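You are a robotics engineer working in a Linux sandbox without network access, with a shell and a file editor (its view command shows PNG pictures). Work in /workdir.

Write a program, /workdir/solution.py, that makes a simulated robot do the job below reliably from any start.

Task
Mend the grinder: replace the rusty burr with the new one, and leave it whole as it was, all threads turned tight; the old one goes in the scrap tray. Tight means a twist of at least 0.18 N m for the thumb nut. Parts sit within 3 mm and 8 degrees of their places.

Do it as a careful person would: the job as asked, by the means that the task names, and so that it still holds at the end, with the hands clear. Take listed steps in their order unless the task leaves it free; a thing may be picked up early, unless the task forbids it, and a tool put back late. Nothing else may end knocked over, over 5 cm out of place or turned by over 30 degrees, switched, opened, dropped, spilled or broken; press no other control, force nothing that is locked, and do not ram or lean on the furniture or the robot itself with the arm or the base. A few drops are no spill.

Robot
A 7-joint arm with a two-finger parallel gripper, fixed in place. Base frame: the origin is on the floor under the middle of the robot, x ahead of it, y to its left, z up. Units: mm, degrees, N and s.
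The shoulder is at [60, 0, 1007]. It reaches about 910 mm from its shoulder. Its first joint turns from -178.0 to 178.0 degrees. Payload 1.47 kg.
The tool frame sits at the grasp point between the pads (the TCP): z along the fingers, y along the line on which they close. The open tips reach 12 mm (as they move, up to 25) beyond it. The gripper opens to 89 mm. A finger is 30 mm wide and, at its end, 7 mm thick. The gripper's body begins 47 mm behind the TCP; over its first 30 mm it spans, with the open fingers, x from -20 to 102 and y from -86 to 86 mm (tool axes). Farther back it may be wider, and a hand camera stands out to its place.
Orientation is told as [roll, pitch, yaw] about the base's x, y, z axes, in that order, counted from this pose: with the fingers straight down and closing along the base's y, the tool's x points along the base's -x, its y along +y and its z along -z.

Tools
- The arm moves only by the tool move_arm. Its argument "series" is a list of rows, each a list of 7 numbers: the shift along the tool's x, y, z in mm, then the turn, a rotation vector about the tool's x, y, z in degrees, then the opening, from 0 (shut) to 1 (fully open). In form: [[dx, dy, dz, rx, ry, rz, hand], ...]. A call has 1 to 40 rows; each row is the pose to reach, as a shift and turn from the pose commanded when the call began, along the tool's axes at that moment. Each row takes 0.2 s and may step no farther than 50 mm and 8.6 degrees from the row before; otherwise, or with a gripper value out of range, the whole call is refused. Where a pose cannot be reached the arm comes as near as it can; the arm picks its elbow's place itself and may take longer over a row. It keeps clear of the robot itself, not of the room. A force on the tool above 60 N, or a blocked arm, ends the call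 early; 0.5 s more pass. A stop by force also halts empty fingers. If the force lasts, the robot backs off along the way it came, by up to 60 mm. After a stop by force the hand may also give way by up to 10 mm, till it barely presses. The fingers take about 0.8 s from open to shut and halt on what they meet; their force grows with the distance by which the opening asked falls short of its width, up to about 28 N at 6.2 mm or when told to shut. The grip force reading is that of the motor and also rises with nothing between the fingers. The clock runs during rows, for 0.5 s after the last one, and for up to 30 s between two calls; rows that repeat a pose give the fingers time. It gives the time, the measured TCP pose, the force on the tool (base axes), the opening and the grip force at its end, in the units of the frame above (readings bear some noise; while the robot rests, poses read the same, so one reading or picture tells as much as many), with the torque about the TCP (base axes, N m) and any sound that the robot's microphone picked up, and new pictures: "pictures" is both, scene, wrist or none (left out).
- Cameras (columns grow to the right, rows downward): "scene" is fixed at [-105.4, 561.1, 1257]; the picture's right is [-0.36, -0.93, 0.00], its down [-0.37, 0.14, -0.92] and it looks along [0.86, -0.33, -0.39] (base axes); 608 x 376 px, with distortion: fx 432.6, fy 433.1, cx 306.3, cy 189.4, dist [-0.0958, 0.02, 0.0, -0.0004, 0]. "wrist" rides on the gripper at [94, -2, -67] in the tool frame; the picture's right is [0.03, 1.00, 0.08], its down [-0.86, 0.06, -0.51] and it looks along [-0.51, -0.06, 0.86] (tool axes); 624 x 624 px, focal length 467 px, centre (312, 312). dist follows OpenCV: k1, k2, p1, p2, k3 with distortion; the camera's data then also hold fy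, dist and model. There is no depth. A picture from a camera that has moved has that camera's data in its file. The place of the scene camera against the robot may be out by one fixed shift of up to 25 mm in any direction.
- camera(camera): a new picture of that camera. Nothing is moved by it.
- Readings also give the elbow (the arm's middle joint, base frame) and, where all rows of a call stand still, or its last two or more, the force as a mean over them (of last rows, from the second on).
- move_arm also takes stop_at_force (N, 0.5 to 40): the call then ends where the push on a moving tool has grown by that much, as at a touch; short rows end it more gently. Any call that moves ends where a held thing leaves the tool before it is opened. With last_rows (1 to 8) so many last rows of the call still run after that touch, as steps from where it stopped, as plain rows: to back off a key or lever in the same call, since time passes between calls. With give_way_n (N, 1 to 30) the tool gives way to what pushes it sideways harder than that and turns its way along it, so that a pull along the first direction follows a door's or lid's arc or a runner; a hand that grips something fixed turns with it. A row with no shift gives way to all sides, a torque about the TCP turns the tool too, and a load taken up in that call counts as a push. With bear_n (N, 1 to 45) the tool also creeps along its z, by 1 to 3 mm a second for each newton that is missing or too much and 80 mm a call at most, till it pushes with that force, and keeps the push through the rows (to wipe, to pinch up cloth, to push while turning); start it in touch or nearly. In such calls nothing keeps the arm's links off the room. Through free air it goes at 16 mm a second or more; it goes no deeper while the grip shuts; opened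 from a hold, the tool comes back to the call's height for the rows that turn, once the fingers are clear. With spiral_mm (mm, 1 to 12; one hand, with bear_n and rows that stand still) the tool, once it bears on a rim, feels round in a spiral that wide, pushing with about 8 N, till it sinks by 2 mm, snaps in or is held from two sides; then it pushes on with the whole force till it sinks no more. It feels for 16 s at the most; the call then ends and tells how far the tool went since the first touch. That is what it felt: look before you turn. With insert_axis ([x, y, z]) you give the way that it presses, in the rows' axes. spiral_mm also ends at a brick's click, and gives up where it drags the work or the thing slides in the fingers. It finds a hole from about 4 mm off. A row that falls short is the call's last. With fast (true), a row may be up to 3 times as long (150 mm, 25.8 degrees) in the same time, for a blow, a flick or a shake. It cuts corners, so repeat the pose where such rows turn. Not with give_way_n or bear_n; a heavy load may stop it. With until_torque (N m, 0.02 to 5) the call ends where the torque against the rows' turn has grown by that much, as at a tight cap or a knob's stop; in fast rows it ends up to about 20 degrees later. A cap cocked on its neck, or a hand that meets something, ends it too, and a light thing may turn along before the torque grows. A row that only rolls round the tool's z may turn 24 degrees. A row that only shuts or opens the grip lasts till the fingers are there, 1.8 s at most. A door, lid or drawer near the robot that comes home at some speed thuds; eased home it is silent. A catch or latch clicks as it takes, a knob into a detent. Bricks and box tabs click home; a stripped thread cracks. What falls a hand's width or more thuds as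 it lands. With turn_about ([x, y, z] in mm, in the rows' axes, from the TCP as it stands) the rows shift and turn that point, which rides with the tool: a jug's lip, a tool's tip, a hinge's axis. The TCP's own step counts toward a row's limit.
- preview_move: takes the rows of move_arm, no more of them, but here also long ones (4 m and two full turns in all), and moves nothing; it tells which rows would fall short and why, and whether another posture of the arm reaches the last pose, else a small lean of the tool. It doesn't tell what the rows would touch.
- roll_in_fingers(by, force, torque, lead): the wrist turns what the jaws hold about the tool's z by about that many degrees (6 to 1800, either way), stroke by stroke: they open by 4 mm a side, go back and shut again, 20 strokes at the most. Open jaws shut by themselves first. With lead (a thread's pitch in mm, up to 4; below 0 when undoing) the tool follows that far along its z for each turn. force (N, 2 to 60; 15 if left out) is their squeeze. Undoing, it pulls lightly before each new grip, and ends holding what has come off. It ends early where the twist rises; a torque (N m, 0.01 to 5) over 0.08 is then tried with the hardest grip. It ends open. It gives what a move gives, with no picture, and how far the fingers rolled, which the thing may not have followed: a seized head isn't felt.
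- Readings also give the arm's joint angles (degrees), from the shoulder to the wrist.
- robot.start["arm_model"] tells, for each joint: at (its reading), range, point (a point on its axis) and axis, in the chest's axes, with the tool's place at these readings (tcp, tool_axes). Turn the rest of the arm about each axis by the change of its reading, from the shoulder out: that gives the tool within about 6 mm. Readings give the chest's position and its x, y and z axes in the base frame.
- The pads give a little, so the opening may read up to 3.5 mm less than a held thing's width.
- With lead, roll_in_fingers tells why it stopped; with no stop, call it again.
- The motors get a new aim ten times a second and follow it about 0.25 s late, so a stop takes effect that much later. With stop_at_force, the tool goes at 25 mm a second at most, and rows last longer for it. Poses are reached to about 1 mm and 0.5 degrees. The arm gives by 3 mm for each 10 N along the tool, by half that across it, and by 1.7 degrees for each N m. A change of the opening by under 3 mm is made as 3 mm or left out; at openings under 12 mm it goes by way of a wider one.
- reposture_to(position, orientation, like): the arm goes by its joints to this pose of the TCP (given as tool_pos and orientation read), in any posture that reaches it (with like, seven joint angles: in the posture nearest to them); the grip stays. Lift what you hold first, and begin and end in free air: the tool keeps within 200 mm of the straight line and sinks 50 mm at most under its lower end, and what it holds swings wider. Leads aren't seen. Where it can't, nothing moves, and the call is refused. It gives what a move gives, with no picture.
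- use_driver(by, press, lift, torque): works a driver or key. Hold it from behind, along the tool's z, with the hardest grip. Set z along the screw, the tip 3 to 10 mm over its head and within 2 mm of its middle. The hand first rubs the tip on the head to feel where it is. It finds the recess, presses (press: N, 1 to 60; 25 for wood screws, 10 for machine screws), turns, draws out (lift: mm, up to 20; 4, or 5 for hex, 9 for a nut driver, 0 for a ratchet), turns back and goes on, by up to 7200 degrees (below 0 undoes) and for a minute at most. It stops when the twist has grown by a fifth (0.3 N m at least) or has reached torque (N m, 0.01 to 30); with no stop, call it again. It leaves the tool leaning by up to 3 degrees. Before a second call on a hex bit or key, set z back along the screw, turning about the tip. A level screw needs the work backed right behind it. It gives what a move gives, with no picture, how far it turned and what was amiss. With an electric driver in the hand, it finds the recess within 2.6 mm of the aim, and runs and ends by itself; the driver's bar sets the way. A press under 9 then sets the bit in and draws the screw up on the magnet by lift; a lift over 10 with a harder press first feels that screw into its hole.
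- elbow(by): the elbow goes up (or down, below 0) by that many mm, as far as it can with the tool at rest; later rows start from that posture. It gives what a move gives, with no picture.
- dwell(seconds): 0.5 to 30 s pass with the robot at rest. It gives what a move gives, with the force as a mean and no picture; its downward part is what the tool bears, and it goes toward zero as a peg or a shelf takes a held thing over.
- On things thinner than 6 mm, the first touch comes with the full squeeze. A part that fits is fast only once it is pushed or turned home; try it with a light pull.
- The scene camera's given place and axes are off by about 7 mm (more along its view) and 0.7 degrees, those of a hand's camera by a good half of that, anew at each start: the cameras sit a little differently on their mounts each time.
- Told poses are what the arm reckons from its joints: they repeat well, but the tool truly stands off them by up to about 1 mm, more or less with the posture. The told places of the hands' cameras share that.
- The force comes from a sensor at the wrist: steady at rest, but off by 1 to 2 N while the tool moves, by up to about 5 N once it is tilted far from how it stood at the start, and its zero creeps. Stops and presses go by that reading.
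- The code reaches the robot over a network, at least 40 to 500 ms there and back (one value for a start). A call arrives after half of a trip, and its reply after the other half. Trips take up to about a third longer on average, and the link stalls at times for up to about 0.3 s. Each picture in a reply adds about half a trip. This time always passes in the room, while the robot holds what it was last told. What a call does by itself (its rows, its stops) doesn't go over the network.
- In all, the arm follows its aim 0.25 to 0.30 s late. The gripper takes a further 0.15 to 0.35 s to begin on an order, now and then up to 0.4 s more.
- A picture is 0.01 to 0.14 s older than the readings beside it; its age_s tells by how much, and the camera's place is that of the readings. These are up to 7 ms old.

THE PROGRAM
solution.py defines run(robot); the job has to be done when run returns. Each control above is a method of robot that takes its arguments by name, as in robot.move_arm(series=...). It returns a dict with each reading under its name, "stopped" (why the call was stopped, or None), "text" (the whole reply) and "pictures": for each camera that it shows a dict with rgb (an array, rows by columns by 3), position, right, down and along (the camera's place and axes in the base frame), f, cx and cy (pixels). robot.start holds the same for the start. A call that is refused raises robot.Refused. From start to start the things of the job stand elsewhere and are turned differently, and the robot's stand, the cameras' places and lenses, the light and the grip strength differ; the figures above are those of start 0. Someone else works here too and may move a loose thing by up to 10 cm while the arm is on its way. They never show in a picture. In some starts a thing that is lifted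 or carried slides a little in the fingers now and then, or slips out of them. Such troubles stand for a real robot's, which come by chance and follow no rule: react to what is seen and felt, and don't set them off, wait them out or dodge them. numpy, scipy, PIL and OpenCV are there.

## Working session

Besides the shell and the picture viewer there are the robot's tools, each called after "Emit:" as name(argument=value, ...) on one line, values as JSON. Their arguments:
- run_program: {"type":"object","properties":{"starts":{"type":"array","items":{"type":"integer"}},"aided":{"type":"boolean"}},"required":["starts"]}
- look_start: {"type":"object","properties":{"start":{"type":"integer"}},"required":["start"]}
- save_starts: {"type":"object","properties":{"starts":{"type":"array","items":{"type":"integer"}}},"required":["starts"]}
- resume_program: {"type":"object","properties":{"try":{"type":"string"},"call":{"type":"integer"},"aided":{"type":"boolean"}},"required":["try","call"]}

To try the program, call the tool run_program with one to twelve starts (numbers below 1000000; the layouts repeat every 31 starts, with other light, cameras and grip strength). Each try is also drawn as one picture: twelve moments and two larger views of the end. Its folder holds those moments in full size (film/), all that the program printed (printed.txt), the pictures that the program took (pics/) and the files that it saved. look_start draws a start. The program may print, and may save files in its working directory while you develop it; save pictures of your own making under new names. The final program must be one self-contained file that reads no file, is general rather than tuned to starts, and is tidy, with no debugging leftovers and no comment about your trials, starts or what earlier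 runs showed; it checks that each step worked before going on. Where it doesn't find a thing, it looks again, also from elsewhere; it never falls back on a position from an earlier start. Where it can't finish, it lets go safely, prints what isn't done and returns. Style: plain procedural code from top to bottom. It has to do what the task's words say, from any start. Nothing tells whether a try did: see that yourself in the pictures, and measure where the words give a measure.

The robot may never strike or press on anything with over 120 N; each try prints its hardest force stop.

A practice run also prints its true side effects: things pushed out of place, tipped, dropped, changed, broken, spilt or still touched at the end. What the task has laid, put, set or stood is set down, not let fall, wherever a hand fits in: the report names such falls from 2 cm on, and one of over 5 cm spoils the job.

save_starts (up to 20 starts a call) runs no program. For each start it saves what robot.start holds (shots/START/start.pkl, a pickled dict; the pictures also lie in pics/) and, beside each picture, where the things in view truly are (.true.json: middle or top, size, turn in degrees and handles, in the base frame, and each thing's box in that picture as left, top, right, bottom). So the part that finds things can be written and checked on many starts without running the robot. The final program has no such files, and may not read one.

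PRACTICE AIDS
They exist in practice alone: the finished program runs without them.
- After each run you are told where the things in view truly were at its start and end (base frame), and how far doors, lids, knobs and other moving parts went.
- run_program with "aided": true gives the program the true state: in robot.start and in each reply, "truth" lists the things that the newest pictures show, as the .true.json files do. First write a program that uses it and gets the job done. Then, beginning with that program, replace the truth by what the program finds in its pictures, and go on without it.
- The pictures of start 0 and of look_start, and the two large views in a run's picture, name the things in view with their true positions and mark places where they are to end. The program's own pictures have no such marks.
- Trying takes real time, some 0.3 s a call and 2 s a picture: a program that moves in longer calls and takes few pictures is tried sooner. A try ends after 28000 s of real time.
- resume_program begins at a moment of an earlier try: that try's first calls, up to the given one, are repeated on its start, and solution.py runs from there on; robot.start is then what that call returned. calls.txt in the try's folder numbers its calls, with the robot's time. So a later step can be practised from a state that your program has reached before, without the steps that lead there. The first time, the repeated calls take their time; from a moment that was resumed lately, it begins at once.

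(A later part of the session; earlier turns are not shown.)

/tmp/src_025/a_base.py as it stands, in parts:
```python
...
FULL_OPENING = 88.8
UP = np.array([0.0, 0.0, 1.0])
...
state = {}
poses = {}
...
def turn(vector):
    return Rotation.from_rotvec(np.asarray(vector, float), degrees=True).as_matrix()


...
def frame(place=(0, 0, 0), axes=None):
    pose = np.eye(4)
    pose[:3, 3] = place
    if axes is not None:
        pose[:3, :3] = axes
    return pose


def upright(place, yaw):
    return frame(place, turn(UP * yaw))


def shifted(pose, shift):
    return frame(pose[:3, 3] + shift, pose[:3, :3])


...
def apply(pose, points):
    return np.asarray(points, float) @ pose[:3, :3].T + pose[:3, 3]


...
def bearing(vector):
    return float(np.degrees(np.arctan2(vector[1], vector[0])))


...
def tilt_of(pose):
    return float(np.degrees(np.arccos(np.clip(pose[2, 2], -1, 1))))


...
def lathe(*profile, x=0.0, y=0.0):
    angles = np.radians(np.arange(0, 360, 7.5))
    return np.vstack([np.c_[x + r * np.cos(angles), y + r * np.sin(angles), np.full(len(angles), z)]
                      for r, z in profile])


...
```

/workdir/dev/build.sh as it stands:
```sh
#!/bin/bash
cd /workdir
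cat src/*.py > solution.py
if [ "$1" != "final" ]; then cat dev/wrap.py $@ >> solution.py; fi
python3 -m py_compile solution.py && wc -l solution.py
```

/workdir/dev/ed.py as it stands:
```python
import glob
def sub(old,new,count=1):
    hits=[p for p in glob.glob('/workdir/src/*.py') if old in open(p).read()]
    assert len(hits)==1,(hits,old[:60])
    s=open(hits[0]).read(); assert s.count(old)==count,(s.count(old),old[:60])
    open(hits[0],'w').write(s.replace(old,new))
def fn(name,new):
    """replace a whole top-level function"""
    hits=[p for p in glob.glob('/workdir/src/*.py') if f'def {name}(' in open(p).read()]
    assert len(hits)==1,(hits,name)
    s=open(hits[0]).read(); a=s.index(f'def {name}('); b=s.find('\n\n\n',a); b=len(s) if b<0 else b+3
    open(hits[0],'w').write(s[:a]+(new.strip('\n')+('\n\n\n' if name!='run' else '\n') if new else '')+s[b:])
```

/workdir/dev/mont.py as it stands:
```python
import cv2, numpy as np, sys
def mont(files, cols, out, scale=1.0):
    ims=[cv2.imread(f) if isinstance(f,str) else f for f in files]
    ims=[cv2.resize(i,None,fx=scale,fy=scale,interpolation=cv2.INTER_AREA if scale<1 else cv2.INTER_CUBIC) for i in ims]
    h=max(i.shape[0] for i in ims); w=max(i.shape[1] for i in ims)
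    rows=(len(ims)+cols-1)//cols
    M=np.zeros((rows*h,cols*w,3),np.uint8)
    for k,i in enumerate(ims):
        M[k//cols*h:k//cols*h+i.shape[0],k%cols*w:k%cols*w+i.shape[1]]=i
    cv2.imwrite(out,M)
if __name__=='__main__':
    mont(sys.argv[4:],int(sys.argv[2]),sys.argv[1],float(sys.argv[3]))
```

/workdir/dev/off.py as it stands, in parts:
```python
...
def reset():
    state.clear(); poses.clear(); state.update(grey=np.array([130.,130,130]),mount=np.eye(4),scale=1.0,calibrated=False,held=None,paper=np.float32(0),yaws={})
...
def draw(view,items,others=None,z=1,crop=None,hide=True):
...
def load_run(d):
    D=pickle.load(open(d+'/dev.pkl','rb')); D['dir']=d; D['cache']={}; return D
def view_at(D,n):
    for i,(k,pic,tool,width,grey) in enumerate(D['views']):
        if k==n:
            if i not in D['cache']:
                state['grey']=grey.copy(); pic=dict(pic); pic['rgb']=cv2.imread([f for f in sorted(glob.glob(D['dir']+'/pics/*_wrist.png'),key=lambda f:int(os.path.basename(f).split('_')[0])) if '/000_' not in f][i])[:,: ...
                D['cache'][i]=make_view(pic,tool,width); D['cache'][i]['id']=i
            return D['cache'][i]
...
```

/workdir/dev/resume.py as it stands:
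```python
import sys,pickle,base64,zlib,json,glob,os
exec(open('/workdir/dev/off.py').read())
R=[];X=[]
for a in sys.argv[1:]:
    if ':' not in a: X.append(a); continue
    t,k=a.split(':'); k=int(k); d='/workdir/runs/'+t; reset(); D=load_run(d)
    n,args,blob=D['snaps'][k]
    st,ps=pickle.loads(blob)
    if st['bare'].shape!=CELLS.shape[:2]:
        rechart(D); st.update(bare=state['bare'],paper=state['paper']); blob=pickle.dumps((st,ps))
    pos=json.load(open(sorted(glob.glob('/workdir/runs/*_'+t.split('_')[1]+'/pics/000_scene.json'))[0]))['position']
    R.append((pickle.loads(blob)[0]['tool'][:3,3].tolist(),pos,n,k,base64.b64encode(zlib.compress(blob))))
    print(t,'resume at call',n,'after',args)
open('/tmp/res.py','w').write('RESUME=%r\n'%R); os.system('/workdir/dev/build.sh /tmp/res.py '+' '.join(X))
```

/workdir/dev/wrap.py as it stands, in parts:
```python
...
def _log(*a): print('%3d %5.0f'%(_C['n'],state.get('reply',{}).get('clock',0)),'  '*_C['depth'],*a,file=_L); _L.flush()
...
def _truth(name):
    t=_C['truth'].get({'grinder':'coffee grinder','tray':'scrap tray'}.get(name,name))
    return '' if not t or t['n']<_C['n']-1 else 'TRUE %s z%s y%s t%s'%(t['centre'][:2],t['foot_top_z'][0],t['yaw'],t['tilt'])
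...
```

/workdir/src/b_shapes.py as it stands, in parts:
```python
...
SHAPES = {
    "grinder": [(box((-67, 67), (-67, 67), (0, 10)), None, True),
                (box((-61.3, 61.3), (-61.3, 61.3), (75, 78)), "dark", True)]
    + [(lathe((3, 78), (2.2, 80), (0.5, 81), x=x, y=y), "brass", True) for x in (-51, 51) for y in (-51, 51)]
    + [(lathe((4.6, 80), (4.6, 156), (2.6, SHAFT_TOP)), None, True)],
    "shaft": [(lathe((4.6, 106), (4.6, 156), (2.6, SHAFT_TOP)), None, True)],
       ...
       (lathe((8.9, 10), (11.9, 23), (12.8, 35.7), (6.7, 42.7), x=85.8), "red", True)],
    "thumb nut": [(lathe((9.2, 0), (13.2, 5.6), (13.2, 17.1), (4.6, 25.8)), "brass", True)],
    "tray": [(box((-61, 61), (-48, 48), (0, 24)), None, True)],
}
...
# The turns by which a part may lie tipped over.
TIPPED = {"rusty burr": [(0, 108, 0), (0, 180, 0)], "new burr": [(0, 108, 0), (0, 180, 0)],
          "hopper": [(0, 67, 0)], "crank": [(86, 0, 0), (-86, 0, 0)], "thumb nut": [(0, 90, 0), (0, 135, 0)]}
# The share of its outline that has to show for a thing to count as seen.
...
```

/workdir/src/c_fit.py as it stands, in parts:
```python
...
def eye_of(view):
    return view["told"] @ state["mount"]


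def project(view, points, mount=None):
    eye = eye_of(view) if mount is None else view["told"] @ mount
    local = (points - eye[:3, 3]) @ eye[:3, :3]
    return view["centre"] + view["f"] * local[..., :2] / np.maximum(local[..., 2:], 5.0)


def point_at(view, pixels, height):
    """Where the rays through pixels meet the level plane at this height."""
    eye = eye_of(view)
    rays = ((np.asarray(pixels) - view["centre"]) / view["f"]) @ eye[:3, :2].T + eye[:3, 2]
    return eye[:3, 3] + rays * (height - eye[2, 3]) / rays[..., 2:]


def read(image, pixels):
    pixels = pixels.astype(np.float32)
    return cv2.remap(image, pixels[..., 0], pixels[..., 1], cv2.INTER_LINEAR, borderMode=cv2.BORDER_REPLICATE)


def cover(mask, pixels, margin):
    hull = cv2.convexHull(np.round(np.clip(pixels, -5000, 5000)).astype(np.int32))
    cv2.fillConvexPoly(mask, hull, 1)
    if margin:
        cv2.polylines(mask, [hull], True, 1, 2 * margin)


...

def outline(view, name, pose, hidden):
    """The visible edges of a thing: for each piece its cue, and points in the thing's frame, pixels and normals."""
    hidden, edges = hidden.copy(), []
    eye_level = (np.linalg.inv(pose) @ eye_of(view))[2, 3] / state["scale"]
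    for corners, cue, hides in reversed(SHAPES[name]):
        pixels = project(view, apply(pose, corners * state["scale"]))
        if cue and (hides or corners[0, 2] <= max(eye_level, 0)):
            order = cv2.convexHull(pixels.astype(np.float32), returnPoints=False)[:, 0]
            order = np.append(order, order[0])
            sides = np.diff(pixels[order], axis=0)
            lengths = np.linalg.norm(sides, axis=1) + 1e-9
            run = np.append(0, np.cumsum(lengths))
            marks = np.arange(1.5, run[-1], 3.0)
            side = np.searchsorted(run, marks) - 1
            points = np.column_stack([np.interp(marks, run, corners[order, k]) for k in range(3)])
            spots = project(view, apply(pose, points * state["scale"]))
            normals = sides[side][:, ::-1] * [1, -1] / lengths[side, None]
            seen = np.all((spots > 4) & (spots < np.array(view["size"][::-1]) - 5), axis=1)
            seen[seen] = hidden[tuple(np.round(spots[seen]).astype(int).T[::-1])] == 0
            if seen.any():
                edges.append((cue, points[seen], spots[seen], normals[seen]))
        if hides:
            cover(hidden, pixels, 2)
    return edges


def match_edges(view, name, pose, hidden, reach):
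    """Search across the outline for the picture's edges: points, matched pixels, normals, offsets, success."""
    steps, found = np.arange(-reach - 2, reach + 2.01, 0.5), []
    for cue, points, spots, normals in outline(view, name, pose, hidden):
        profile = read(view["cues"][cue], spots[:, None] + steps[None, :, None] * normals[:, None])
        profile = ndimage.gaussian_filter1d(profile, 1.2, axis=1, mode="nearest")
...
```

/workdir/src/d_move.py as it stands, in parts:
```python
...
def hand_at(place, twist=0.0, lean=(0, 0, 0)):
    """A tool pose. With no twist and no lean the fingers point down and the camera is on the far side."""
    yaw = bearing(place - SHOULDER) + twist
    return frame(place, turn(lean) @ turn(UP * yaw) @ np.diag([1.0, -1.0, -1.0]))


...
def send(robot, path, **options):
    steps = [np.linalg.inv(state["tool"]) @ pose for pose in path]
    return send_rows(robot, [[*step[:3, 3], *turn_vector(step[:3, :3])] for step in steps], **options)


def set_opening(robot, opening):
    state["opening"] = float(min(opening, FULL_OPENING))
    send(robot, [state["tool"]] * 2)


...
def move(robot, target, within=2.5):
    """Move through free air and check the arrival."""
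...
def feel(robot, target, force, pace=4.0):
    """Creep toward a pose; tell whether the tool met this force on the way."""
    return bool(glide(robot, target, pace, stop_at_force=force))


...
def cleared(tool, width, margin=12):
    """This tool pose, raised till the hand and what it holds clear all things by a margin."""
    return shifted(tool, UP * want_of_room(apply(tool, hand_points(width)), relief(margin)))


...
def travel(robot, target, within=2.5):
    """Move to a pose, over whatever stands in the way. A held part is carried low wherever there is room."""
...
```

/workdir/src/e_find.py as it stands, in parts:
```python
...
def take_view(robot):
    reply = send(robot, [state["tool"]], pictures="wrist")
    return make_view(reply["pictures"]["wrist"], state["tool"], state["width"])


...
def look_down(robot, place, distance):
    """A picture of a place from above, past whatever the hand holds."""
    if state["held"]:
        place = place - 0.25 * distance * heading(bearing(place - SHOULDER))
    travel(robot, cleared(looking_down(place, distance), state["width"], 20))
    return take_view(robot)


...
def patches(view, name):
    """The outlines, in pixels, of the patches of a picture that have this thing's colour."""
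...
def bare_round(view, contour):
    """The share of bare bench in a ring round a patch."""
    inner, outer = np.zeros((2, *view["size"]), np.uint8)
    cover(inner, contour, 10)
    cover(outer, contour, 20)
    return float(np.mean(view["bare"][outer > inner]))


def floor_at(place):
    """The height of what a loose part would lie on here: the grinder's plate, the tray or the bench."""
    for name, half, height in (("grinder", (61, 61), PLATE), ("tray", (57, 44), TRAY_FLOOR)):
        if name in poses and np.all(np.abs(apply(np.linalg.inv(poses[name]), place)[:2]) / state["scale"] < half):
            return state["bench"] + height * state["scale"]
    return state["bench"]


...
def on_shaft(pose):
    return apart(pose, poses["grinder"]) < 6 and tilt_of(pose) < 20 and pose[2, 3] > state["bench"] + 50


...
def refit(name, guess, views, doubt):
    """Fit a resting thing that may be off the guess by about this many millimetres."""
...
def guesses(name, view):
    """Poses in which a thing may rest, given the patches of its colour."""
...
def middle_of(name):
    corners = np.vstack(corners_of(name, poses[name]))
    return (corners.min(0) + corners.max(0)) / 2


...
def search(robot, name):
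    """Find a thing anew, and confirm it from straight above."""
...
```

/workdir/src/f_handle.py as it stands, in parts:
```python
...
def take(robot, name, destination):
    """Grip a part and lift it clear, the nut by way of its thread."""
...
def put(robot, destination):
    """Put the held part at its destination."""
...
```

View /tmp/m.png

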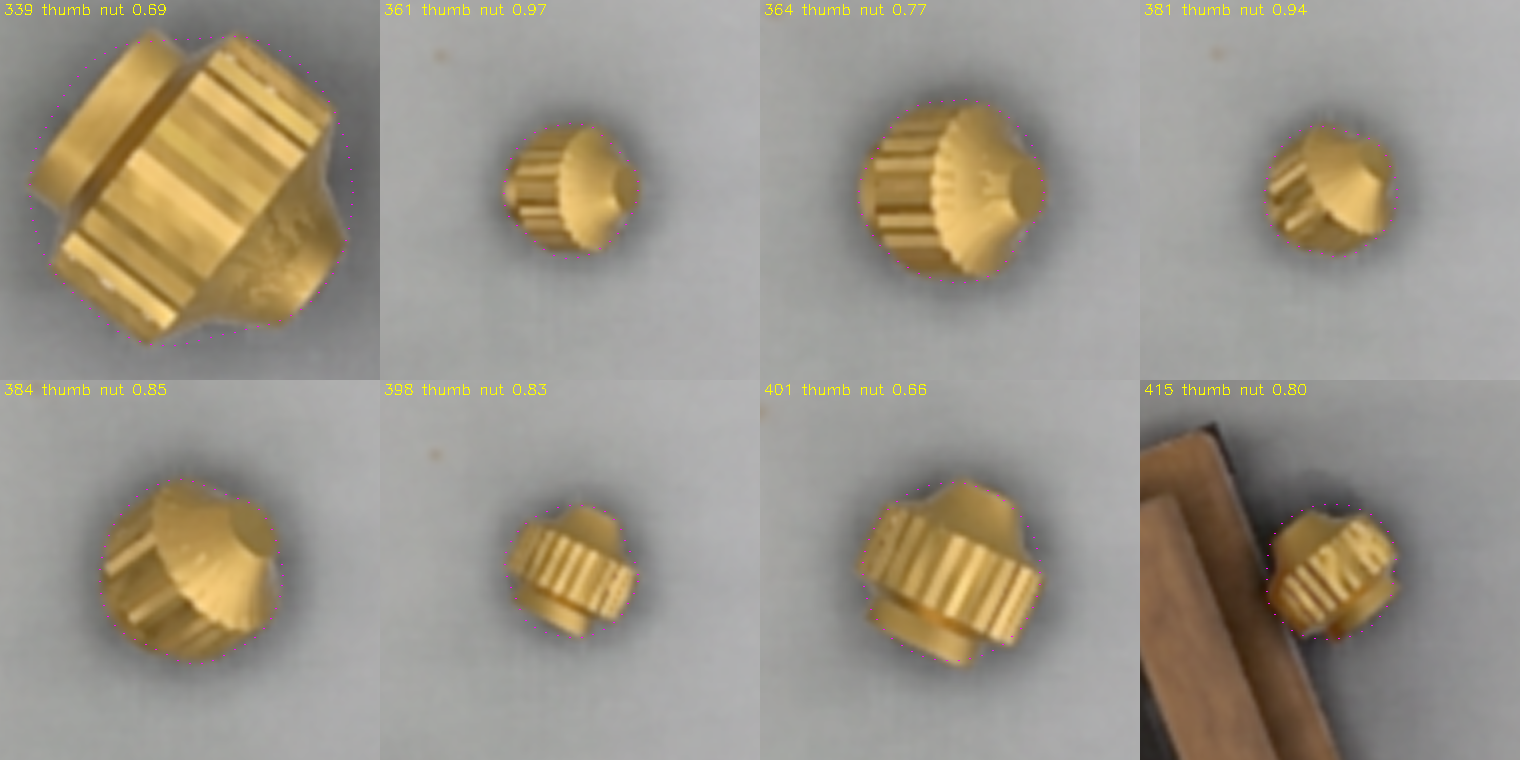

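```bash
cd /workdir && cp -r src /tmp/src_026 && cat > /tmp/e.py <<'EOF'
exec(open('/workdir/dev/ed.py').read())
sub('''    "thumb nut": [(lathe((9.2, 0), (13.2, 5.6), (13.2, 17.1), (4.6, 25.8)), "brass", True)],
''','''    "thumb nut": [(lathe((9.2, 0), (9.2, 5.6)), "brass", True),
                  (lathe((13.2, 5.6), (13.2, 17.1), (8.3, 20.3)), "brass", True),
                  (lathe((8.3, 20.3), (4.6, 25.8)), "brass", True)],
''')
fn('outline','''
def outline(view, name, pose, hidden):
    """The visible edges of a thing: for each piece its cue, and points in the thing's frame, pixels and normals."""
    hidden, edges = hidden.copy(), []
    eye_level = (np.linalg.inv(pose) @ eye_of(view))[2, 3] / state["scale"]
    pieces = [(project(view, apply(pose, piece[0] * state["scale"])), *piece) for piece in SHAPES[name]]
    while pieces:
        pixels, corners, cue, hides = pieces.pop()
        if cue and (hides or corners[0, 2] <= max(eye_level, 0)):
            order = cv2.convexHull(pixels.astype(np.float32), returnPoints=False)[:, 0]
            order = np.append(order, order[0])
            sides = np.diff(pixels[order], axis=0)
            lengths = np.linalg.norm(sides, axis=1) + 1e-9
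            run = np.append(0, np.cumsum(lengths))
            marks = np.arange(1.5, run[-1], 3.0)
            side = np.searchsorted(run, marks) - 1
            points = np.column_stack([np.interp(marks, run, corners[order, k]) for k in range(3)])
            spots = project(view, apply(pose, points * state["scale"]))
            normals = sides[side][:, ::-1] * [1, -1] / lengths[side, None]
            # The nut is all of one colour, so that its pieces show no edges against each other.
            blank = hidden.copy()
            for behind in pieces if name == "thumb nut" else []:
                cover(blank, behind[0], 0)
            seen = np.all((spots > 4) & (spots < np.array(view["size"][::-1]) - 5), axis=1)
            seen[seen] = blank[tuple(np.round(spots[seen]).astype(int).T[::-1])] == 0
            if seen.any():
                edges.append((cue, points[seen], spots[seen], normals[seen]))
        if hides:
            cover(hidden, pixels, 2 * (name != "thumb nut"))
    return edges
''')
sub('''TIPPED = {"rusty burr": [(0, 108, 0), (0, 180, 0)], "new burr": [(0, 108, 0), (0, 180, 0)],
          "hopper": [(0, 67, 0)], "crank": [(86, 0, 0), (-86, 0, 0)], "thumb nut": [(0, 90, 0), (0, 135, 0)]}''',
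'''TIPPED = {"rusty burr": [(0, 114, 0), (0, 180, 0)], "new burr": [(0, 114, 0), (0, 180, 0)], "hopper": [(0, 67, 0)],
          "crank": [(86, 0, 0), (-86, 0, 0)], "thumb nut": [(0, tilt, 0) for tilt in (53, 90, 135, 180)]}''')
EOF
python3 /tmp/e.py && cat > dev/t10.py <<'EOF'
exec(open('/workdir/dev/off.py').read())
import re
# per-hypothesis qualities: t10.py RUN SNAPRUN name n[,n] ...
reset(); D=load_run('/workdir/runs/'+sys.argv[1]); S=load_run('/workdir/runs/'+sys.argv[2]); name=sys.argv[3]
T={}
for l in open(D['dir']+'/log.txt'):
    m=re.search(r'^ *(\d+).*(track|spot|grasp) (%s) .*TRUE \[([-\d.]+), ([-\d.]+)\] z([\d.]+) y([-\d.]+) t(\d+)'%name,l)
    if m: T[int(m[1])]=np.array(m.groups()[3:],float)
for a in sys.argv[4:]:
    ns=[int(x) for x in a.split(',')]; n=ns[0]
    sn=[s for s in S['snaps']+D['snaps'] if s and s[0]<n][-1]; st,ps=pickle.loads(sn[2]); state.update(st); poses.clear(); poses.update(ps)
    vs=[view_at(D,k) for k in ns]; best={}; t0=time.time()
    for g in guesses(name,vs[0]):
        if on_shaft(g): continue
        p,q=refit(name,g,vs,7); k=round(tilt_of(g))
        if q>best.get(k,(0,))[0]: best[k]=(q,p)
    print(a,T.get(n),' '.join('%d:%.2f(t%.0f y%.0f)'%(k,q,tilt_of(p),bearing(p[:3,2])) for k,(q,p) in sorted(best.items())),'%.1fs'%(time.time()-t0))
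EOF
python3 dev/t10.py 026_start19 025_start19 "thumb nut" 339 361 363 364 361,363,364 381 383 384 398 400 401 401,409 415 417 418 415,417,418; grep -h "grasp thumb nut" runs/02[145]*/log.txt | awk '{print $8}' | sort | tr '\n' ' '
```

```text
339 [636. 183. 741. -21.  90.] 0:0.65(t0 y0) 53:0.77(t49 y39) 90:0.98(t92 y-111) 135:0.89(t134 y-156) 180:0.73(t180 y-156) 0.3s
361 [656. 327. 739.  44.  53.] 0:0.80(t0 y0) 53:0.83(t52 y64) 90:0.80(t89 y29) 135:0.86(t135 y70) 180:0.86(t180 y-33) 0.3s
363 [656. 327. 739.  44.  53.] 0:0.67(t0 y0) 53:0.91(t53 y-59) 90:0.77(t87 y-59) 135:0.86(t134 y67) 180:0.82(t180 y137) 0.3s
364 [656. 327. 739.  44.  53.] 0:0.71(t0 y0) 53:0.91(t54 y-58) 90:0.71(t89 y29) 135:0.87(t135 y174) 180:0.82(t180 y163) 0.3s
361,363,364 [656. 327. 739.  44.  53.] 0:0.76(t0 y0) 53:0.90(t52 y-58) 90:0.72(t84 y-61) 135:0.88(t134 y174) 180:0.85(t180 y167) 0.6s
381 [655. 330. 739.  77.  53.] 0:0.86(t0 y0) 53:0.89(t53 y26) 90:0.80(t89 y-116) 135:0.86(t135 y102) 180:0.89(t180 y162) 0.3s
383 [655. 330. 739.  77.  53.] 0:0.73(t0 y0) 53:0.87(t53 y-25) 90:0.71(t86 y-29) 135:0.86(t135 y-76) 180:0.83(t180 y135) 0.3s
384 [655. 330. 739.  77.  53.] 0:0.76(t0 y0) 53:0.89(t52 y-26) 90:0.71(t86 y-29) 135:0.87(t135 y100) 180:0.83(t180 y-163) 0.3s
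398 [660. 329. 741. -87.  90.] 0:0.66(t0 y0) 53:0.71(t52 y97) 90:0.97(t92 y2) 135:0.71(t135 y51) 180:0.69(t180 y-171) 0.3s
400 [660. 329. 741. -87.  90.] 0:0.66(t0 y0) 53:0.62(t53 y134) 90:0.92(t94 y3) 135:0.70(t135 y44) 180:0.68(t180 y5) 0.3s
401 [660. 329. 741. -87.  90.] 0:0.66(t0 y0) 53:0.60(t52 y-42) 90:0.94(t93 y3) 135:0.82(t135 y44) 180:0.72(t180 y-175) 0.3s
401,409 [660. 329. 741. -87.  90.] 0:0.60(t0 y0) 53:0.83(t61 y-87) 90:0.99(t92 y-0) 135:0.83(t135 y178) 180:0.85(t173 y-35) 0.5s
415 [552. 369. 741. 159.  90.] 0:0.69(t0 y0) 53:0.74(t53 y15) 90:0.94(t90 y69) 135:0.83(t135 y-162) 180:0.71(t178 y-151) 0.3s
417 [552. 369. 741. 159.  90.] 0:0.76(t0 y0) 53:0.77(t53 y146) 90:0.86(t93 y69) 135:0.82(t135 y24) 180:0.80(t180 y-177) 0.3s
418 [552. 369. 741. 159.  90.] 0:0.69(t0 y0) 53:0.77(t52 y144) 90:0.88(t93 y68) 135:0.84(t135 y24) 180:0.78(t180 y179) 0.3s
415,417,418 [552. 369. 741. 159.  90.] 0:0.70(t0 y0) 53:0.80(t53 y23) 90:0.92(t93 y68) 135:0.81(t136 y23) 180:0.80(t174 y-158) 0.6s
q0.86 q0.86 q0.87 q0.88 q0.89 q0.89 q0.89 q0.89 q0.89 q0.91 q0.92 q0.92 q0.92 q0.93 q0.93 q0.93 q0.93 q0.93 q0.94 q0.94 q0.94 q0.95 q0.95 q0.95 q0.95 q0.95 q0.96 q0.96 q0.96 q0.96 q0.96 q0.96 q0.97 q0.97 
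```

```bash
cd /workdir && cat > dev/e2.py <<'EOF'
def _looks(robot,name,place):
    v=look_down(robot,place,280); t=_C['truth'][name]; place=np.array(t['centre'],float)
    look_down(robot,place,170); a=_C['n']
    for tw in (0,90):
        travel(robot,cleared(hand_at(place+UP*55,tw),state['width'])); take_view(robot); a=(a,_C['n'])
    _log('spot',name,'STAGED',a,_truth(name)); return np.array(_C['truth'][name]['centre'],float)
def _tip(robot,name,place,a,b,w,low):
    poses.pop(name,None)
    def at(p,l): return hand_at(p)@frame(axes=turn((0,l,0)))@frame((3,0,-20))
    p=np.array([*place[:2],state['bench']+low]); state['opening']=w+16
    travel(robot,shifted(at(p,a),UP*45)); set_opening(robot,w+16); feel(robot,at(p,a),3); send(robot,[shifted(state['tool'],UP*1)]); set_opening(robot,0)
    move(robot,shifted(at(p,a),UP*45)); move(robot,shifted(at(p,b),UP*45)); feel(robot,shifted(at(p,b),UP*-10),2.5,2)
    set_opening(robot,w+16); move(robot,shifted(state['tool'],UP*60)); state['opening']=FULL_OPENING
def experiment(robot):
    name='thumb nut'; place=_looks(robot,name,middle_of(name))
    for a,b in ((33,-20),(20,-20),(25,-20),(25,-20)):
        _tip(robot,name,place,a,b,26,14); place=_looks(robot,name,place)
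    poses[name]=upright((*place[:2],state['bench']),0)
    for name in ('rusty burr','new burr'):
        take(robot,name,'bench'); put(robot,'bench'); place=_looks(robot,name,middle_of(name))
        for a,b,low in ((60,-20,10),(46,-20,15)):
            _tip(robot,name,place,a,b,37,low); place=_looks(robot,name,place)
        poses[name]=upright((*place[:2],state['bench']),0)
EOF
python3 dev/resume.py 025_start3:3 025_start24:3 025_start28:3 dev/e2.py; grep -c slipped runs/025_start{3,24,28}/log.txt
```

```text
1425 solution.py
025_start3 resume at call 166 after ['hopper', 'bench']
025_start24 resume at call 160 after ['hopper', 'bench']
025_start28 resume at call 172 after ['hopper', 'bench']
runs/025_start3/log.txt:0
runs/025_start24/log.txt:0
runs/025_start28/log.txt:0
```

Emit:
resume_program(try="025_start3", call=166, aided=true)

```text
start 3: the program ran to its end; ended at 793 s after 255 calls; force stops 0; side effects: none; picture: runs/027_start3/film.png
truly, at the start (base frame, mm): coffee grinder middle [673.0, 305.0, 812.0], turned -15.0 degrees; new burr middle [537.0, 425.0, 743.0], turned 33.0 degrees; hopper middle [674.0, 308.0, 838.0], turned -15.0 degrees; crank middle [716.0, 297.0, 886.0], turned -15.0 degrees; thumb nut middle [674.0, 308.0, 892.0], turned 28.0 degrees; mill scrap top [768.0, 113.0, 734.0], turned -59.0 degrees
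truly, at the end (base frame, mm): coffee grinder middle [673.0, 305.0, 812.0], turned -15.0 degrees; new burr middle [449.0, 409.0, 743.0], turned -115.0 degrees; hopper middle [432.0, 509.0, 762.0], turned 17.0 degrees; crank middle [530.0, 325.0, 751.0], turned -55.0 degrees; thumb nut middle [625.0, 180.0, 742.0], turned -95.0 degrees; mill scrap top [768.0, 113.0, 734.0], turned -59.0 degrees; scrap tray middle [768.0, 113.0, 743.0], turned -59.0 degrees; leaflet middle [887.0, 524.0, 869.0], turned -46.0 degrees
```

```bash
cd /workdir && cat runs/027_start3/printed.txt; grep STAGED runs/027_start3/log.txt
```

```text
180   309  spot thumb nut STAGED ((172, 176), 180) TRUE [632.0, 181.0] z731.0 y-38.0 t0
204   356  spot thumb nut STAGED ((196, 200), 204) TRUE [629.0, 182.0] z724.0 y-52.0 t54
228   402  spot thumb nut STAGED ((220, 224), 228) TRUE [628.0, 182.0] z726.0 y-73.0 t90
252   449  spot thumb nut STAGED ((244, 248), 252) TRUE [626.0, 181.0] z723.0 y-88.0 t135
276   496  spot thumb nut STAGED ((268, 272), 276) TRUE [625.0, 180.0] z731.0 y-95.0 t180
307   561  spot rusty burr STAGED ((301, 305), 307) TRUE [326.0, 622.0] z731.0 y-5.0 t0
327   604  spot rusty burr STAGED ((321, 325), 327) TRUE [337.0, 637.0] z718.0 y-33.0 t114
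347   648  spot rusty burr STAGED ((341, 345), 347) 
378   704  spot new burr STAGED ((372, 376), 378) TRUE [447.0, 401.0] z731.0 y36.0 t0
399   748  spot new burr STAGED ((392, 396), 399) TRUE [451.0, 410.0] z720.0 y-93.0 t114
421   793  spot new burr STAGED ((413, 418), 421) TRUE [449.0, 409.0] z731.0 y-115.0 t180
```

Emit:
resume_program(try="025_start24", call=160, aided=true)

```text
start 24: the program ran to its end; ended at 788 s after 247 calls; force stops 0; side effects: none; picture: runs/028_start24/film.png
truly, at the start (base frame, mm): coffee grinder middle [442.0, 487.0, 826.0], turned -70.0 degrees; new burr middle [319.0, 597.0, 756.0], turned 97.0 degrees; hopper middle [446.0, 488.0, 853.0], turned -70.0 degrees; crank middle [461.0, 446.0, 903.0], turned -70.0 degrees; thumb nut middle [446.0, 488.0, 909.0], turned 29.0 degrees; mill scrap top [721.0, 266.0, 747.0], turned -28.0 degrees
truly, at the end (base frame, mm):
```

Emit:
resume_program(try="025_start28", call=172, aided=true)

```text
start 28: the program ran to its end; ended at 856 s after 238 calls; force stops 0; side effects: none; picture: runs/029_start28/film.png
truly, at the start (base frame, mm): coffee grinder middle [572.0, 277.0, 829.0], turned -61.0 degrees; new burr middle [402.0, 478.0, 760.0], turned -66.0 degrees; hopper middle [576.0, 279.0, 856.0], turned -61.0 degrees; crank middle [597.0, 241.0, 907.0], turned -61.0 degrees; thumb nut middle [576.0, 279.0, 910.0], turned 112.0 degrees; rusty burr middle [576.0, 279.0, 837.0], turned -61.0 degrees; mill scrap top [669.0, 106.0, 751.0], turned -47.0 degrees
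truly, at the end (base frame, mm): coffee grinder middle [572.0, 277.0, 829.0], turned -61.0 degrees; new burr middle [182.0, 626.0, 760.0], turned 25.0 degrees; hopper middle [404.0, 358.0, 779.0], turned -43.0 degrees; crank middle [278.0, 519.0, 767.0], turned 7.0 degrees; thumb nut middle [513.0, 440.0, 759.0], turned -68.0 degrees; rusty burr middle [410.0, 611.0, 760.0], turned -29.0 degrees; mill scrap top [669.0, 106.0, 751.0], turned -47.0 degrees; leaflet middle [618.0, 653.0, 880.0], turned -59.0 degrees
```

```bash
cd /workdir && grep STAGED runs/028_start24/log.txt runs/029_start28/log.txt -h; cat runs/028_start24/printed.txt runs/029_start28/printed.txt; cat > /tmp/v.py <<'EOF'
exec(open('/workdir/dev/off.py').read())
reset(); ims=[]
for a in sys.argv[1:]:
    if '_start' in a: D=load_run('/workdir/runs/'+a); continue
    v=view_at(D,int(a)); im=draw(v,{},hide=False); im=cv2.resize(im[60:560,62:562],(380,380),interpolation=cv2.INTER_AREA); cv2.putText(im,a,(3,14),0,0.5,(0,255,255)); ims.append(im)
mont(ims,4,'/tmp/m.png')
EOF
cp /tmp/v.py dev/vv.py; python3 dev/vv.py 027_start3 244 248 268 272 321 325 341 345 392 396 413 418
```

```text
172   300  spot thumb nut STAGED ((166, 170), 172) TRUE [293.0, 512.0] z743.0 y-17.0 t0
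194   345  spot thumb nut STAGED ((186, 190), 194) TRUE [295.0, 510.0] z736.0 y-19.0 t53
216   390  spot thumb nut STAGED ((208, 212), 216) TRUE [296.0, 509.0] z738.0 y-31.0 t90
236   432  spot thumb nut STAGED ((230, 234), 236) TRUE [296.0, 506.0] z735.0 y-42.0 t135
256   475  spot thumb nut STAGED ((250, 254), 256) TRUE [295.0, 504.0] z743.0 y-48.0 t180
286   538  spot rusty burr STAGED ((280, 284), 286) TRUE [230.0, 572.0] z743.0 y-63.0 t0
306   582  spot rusty burr STAGED ((300, 304), 306) TRUE [236.0, 581.0] z730.0 y-2.0 t114
326   627  spot rusty burr STAGED ((320, 324), 326) TRUE [237.0, 580.0] z743.0 y18.0 t180
359   692  spot new burr STAGED ((351, 355), 359) TRUE [455.0, 356.0] z743.0 y177.0 t0
383   740  spot new burr STAGED ((375, 379), 383) TRUE [467.0, 359.0] z732.0 y88.0 t114
407   788  spot new burr STAGED ((399, 403), 407) 
184   347  spot thumb nut STAGED ((178, 182), 184) TRUE [518.0, 445.0] z747.0 y-15.0 t0
205   396  spot thumb nut STAGED ((199, 203), 205) TRUE [516.0, 443.0] z740.0 y-32.0 t54
226   444  spot thumb nut STAGED ((220, 224), 226) TRUE [516.0, 442.0] z742.0 y-46.0 t90
248   492  spot thumb nut STAGED ((241, 245), 248) TRUE [514.0, 441.0] z739.0 y-62.0 t135
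269   540  spot thumb nut STAGED ((263, 267), 269) TRUE [513.0, 440.0] z747.0 y-68.0 t180
298   603  spot rusty burr STAGED ((292, 296), 298) TRUE [404.0, 599.0] z747.0 y-29.0 t0
318   649  spot rusty burr STAGED ((312, 316), 318) TRUE [411.0, 611.0] z741.0 y-30.0 t114
338   696  spot rusty burr STAGED ((332, 336), 338) TRUE [410.0, 611.0] z747.0 y-29.0 t180
370   762  spot new burr STAGED ((364, 368), 370) TRUE [177.0, 617.0] z747.0 y-55.0 t0
390   809  spot new burr STAGED ((384, 388), 390) TRUE [182.0, 627.0] z734.0 y6.0 t114
410   856  spot new burr STAGED ((404, 408), 410) TRUE [182.0, 626.0] z747.0 y25.0 t180
```

View /tmp/m.png

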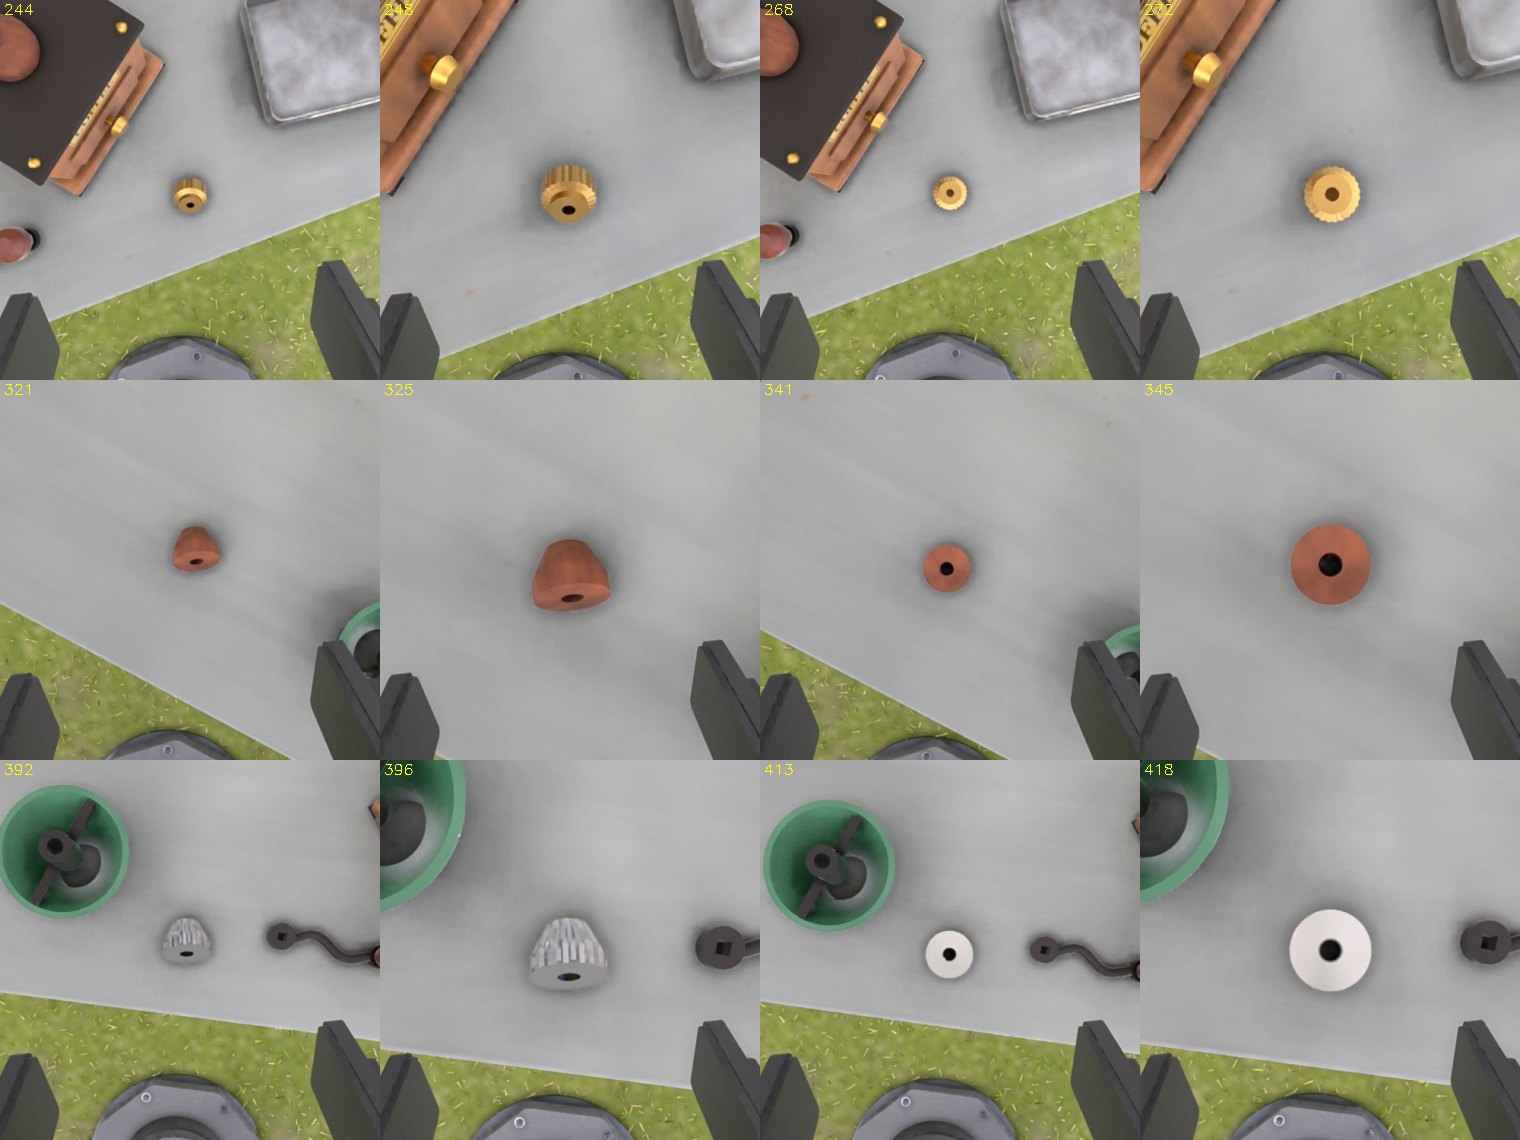

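```bash
cd /workdir && cat > /tmp/e.py <<'EOF'
exec(open('/workdir/dev/ed.py').read())
sub('''                  (lathe((8.3, 20.3), (4.6, 25.8)), "brass", True)],''','''                  (lathe((8.3, 20.3), (4.6, 25.8)), "brass", True), (lathe((3.2, -0.1)), "shade", False)],''')
sub('''if cue and (hides or corners[0, 2] <= max(eye_level, 0)):''','''if cue and (hides or (eye_level - corners[0, 2]) * corners[0, 2] >= 0):''')
EOF
python3 /tmp/e.py; cat > dev/t11.py <<'EOF'
exec(open('/workdir/dev/off.py').read())
import re
for run,snap in (('027_start3','025_start3'),('028_start24','025_start24'),('029_start28','025_start28')):
    reset(); D=load_run('/workdir/runs/'+run); S=load_run('/workdir/runs/'+snap)
    for l in open(D['dir']+'/log.txt'):
        m=re.search(r'spot (.*) STAGED \(\((\d+), (\d+)\), (\d+)\)(.*)',l)
        if not m or not re.search(sys.argv[1],m[1]): continue
        name=m[1]; a,b,c=map(int,m.groups()[1:4]); far=max(v[0] for v in D['views'] if v[0]<a)
        print(run,name,m[5][-12:])
        for ns in ([far],[a],[a,b],[a,c]):
            st,ps=pickle.loads(S['snaps'][3][2]); state.update(st); poses.clear(); poses.update(ps); poses.pop(name)
            if name=='new burr': poses.pop('rusty burr')
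            vs=[view_at(D,k) for k in ns]; best={}
            for g in guesses(name,vs[0]):
                if on_shaft(g): continue
                p,q=refit(name,g,vs,7); k=round(tilt_of(g))
                if q>best.get(k,(0,))[0]: best[k]=(q,p)
            print('   %-11s'%ns,' '.join(('%d:%.2f%s(t%.0f y%.0f)'%(k,q,'*'*(q==max(x[0] for x in best.values())),tilt_of(p),bearing(p[:3,2]))).ljust(22) for k,(q,p) in sorted(best.items())))
        D['cache'].clear()
EOF
python3 dev/t11.py nut
```

```text
027_start3 thumb nut .0 y-38.0 t0
   [170]       
   [172]       
   [172, 176]  
   [172, 180]  
027_start3 thumb nut 0 y-52.0 t54
   [194]       0:0.22(t0 y0)          53:0.38(t52 y72)       90:0.38(t91 y-88)      135:0.40*(t136 y-97)   180:0.24(t178 y68)    
   [196]       
   [196, 200]  
   [196, 204]  
027_start3 thumb nut 0 y-73.0 t90
   [218]       0:0.23(t0 y0)          53:0.40*(t55 y-12)     90:0.36(t91 y55)       135:0.40(t135 y57)     180:0.20(t178 y51)    
   [220]       
   [220, 224]  
   [220, 228]  
027_start3 thumb nut  y-88.0 t135
   [242]       0:0.39(t0 y0)          53:0.34(t52 y92)       90:0.34(t89 y62)       135:0.39*(t135 y52)    180:0.18(t178 y64)    
   [244]       
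   [244, 248]  
   [244, 252]  
027_start3 thumb nut  y-95.0 t180
   [266]       0:0.29(t0 y0)          53:0.39(t54 y64)       90:0.41(t90 y144)      135:0.54*(t135 y-80)   180:0.30(t179 y15)    
   [268]       
   [268, 272]  
   [268, 276]  
028_start24 thumb nut .0 y-17.0 t0
   [164]       
   [166]       
   [166, 170]  
   [166, 172]  
028_start24 thumb nut 0 y-19.0 t53
   [184]       
   [186]       
   [186, 190]  
   [186, 194]  
028_start24 thumb nut 0 y-31.0 t90
   [206]       
   [208]       
   [208, 212]  
   [208, 216]  
028_start24 thumb nut  y-42.0 t135
   [228]       
   [230]       
   [230, 234]  
   [230, 236]  
028_start24 thumb nut  y-48.0 t180
   [248]       
   [250]       
   [250, 254]  
   [250, 256]  
029_start28 thumb nut .0 y-15.0 t0
   [174]       
   [178]       
   [178, 182]  
   [178, 184]  
029_start28 thumb nut 0 y-32.0 t54
   [197]       
   [199]       
   [199, 203]  
   [199, 205]  
029_start28 thumb nut 0 y-46.0 t90
   [218]       
   [220]       
   [220, 224]  
   [220, 226]  
029_start28 thumb nut  y-62.0 t135
   [239]       
   [241]       
   [241, 245]  
   [241, 248]  
029_start28 thumb nut  y-68.0 t180
   [261]       
   [263]       
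   [263, 267]  
   [263, 269]  
```

```bash
cd /workdir && cat > /tmp/d.py <<'EOF'
exec(open('/workdir/dev/off.py').read())
reset(); D=load_run('/workdir/runs/027_start3'); S=load_run('/workdir/runs/025_start3')
st,ps=pickle.loads(S['snaps'][3][2]); state.update(st); poses.update(ps)
v=view_at(D,172)
for c in patches(v,'thumb nut'):
    p=point_at(v,c,state['bench']+12)[:,:2].astype(np.float32); print(cv2.minEnclosingCircle(p),bare_round(v,c),floor_at(np.append(p.mean(0),0)),state['bench'])
print(len(list(guesses('thumb nut',v))),{k:p[:3,3] for k,p in poses.items()})
EOF
python3 /tmp/d.py
```

```text
((632.92041015625, 181.7898406982422), 7.634960651397705) 0.9884547069271759 730.1658583488078 730.1658583488078
((621.1134643554688, 255.63259887695312), 3.0697522163391113) 0.0 730.1658583488078 730.1658583488078
((650.2149047851562, 224.84605407714844), 5.325820446014404) 0.21043864519711272 730.1658583488078 730.1658583488078
((653.9217529296875, 236.26016235351562), 20.09040069580078) 0.0 730.1658583488078 730.1658583488078
((693.4769287109375, 236.06915283203125), 3.2268080711364746) 0.004707464694014795 730.1658583488078 730.1658583488078
2 {'grinder': array([674.27, 308.04, 730.17]), 'thumb nut': array([631.41, 180.84, 730.17]), 'crank': array([505.9 , 359.96, 730.17]), 'hopper': array([431.37, 508.45, 730.17]), 'rusty burr': array([674.27, 308.04, 806.  ]), 'tray': array([762.27, 118.  , 730.17]), 'new burr': array([536.89, 425.1 , 730.17])}
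```

```bash
cd /workdir && cat > /tmp/d.py <<'EOF'
exec(open('/workdir/dev/off.py').read())
ims=[]
for r,ns in (('027_start3',(172,220)),('028_start24',(166,208)),('029_start28',(178,220))):
    reset(); D=load_run('/workdir/runs/'+r)
    for n in ns:
        v=view_at(D,n); cues=v['cues']
        brass = (cues["brass"] > 0.28) & (cues["red"] > 0.08) & (cues["red"] < 0.9 * cues["brass"])
        im=draw(v,{},hide=False); ims.append(im); 
        m=np.dstack([cues["brass"] > 0.28,cues["red"] > 0.08,cues["red"] < 0.9 * cues["brass"]]).astype(np.uint8)*255; ims.append(m)
ims=[cv2.resize(i,(380,380),interpolation=cv2.INTER_AREA) for i in ims]
mont(ims,4,'/tmp/m.png')
EOF
python3 /tmp/d.py
```

```text
(no output)
```

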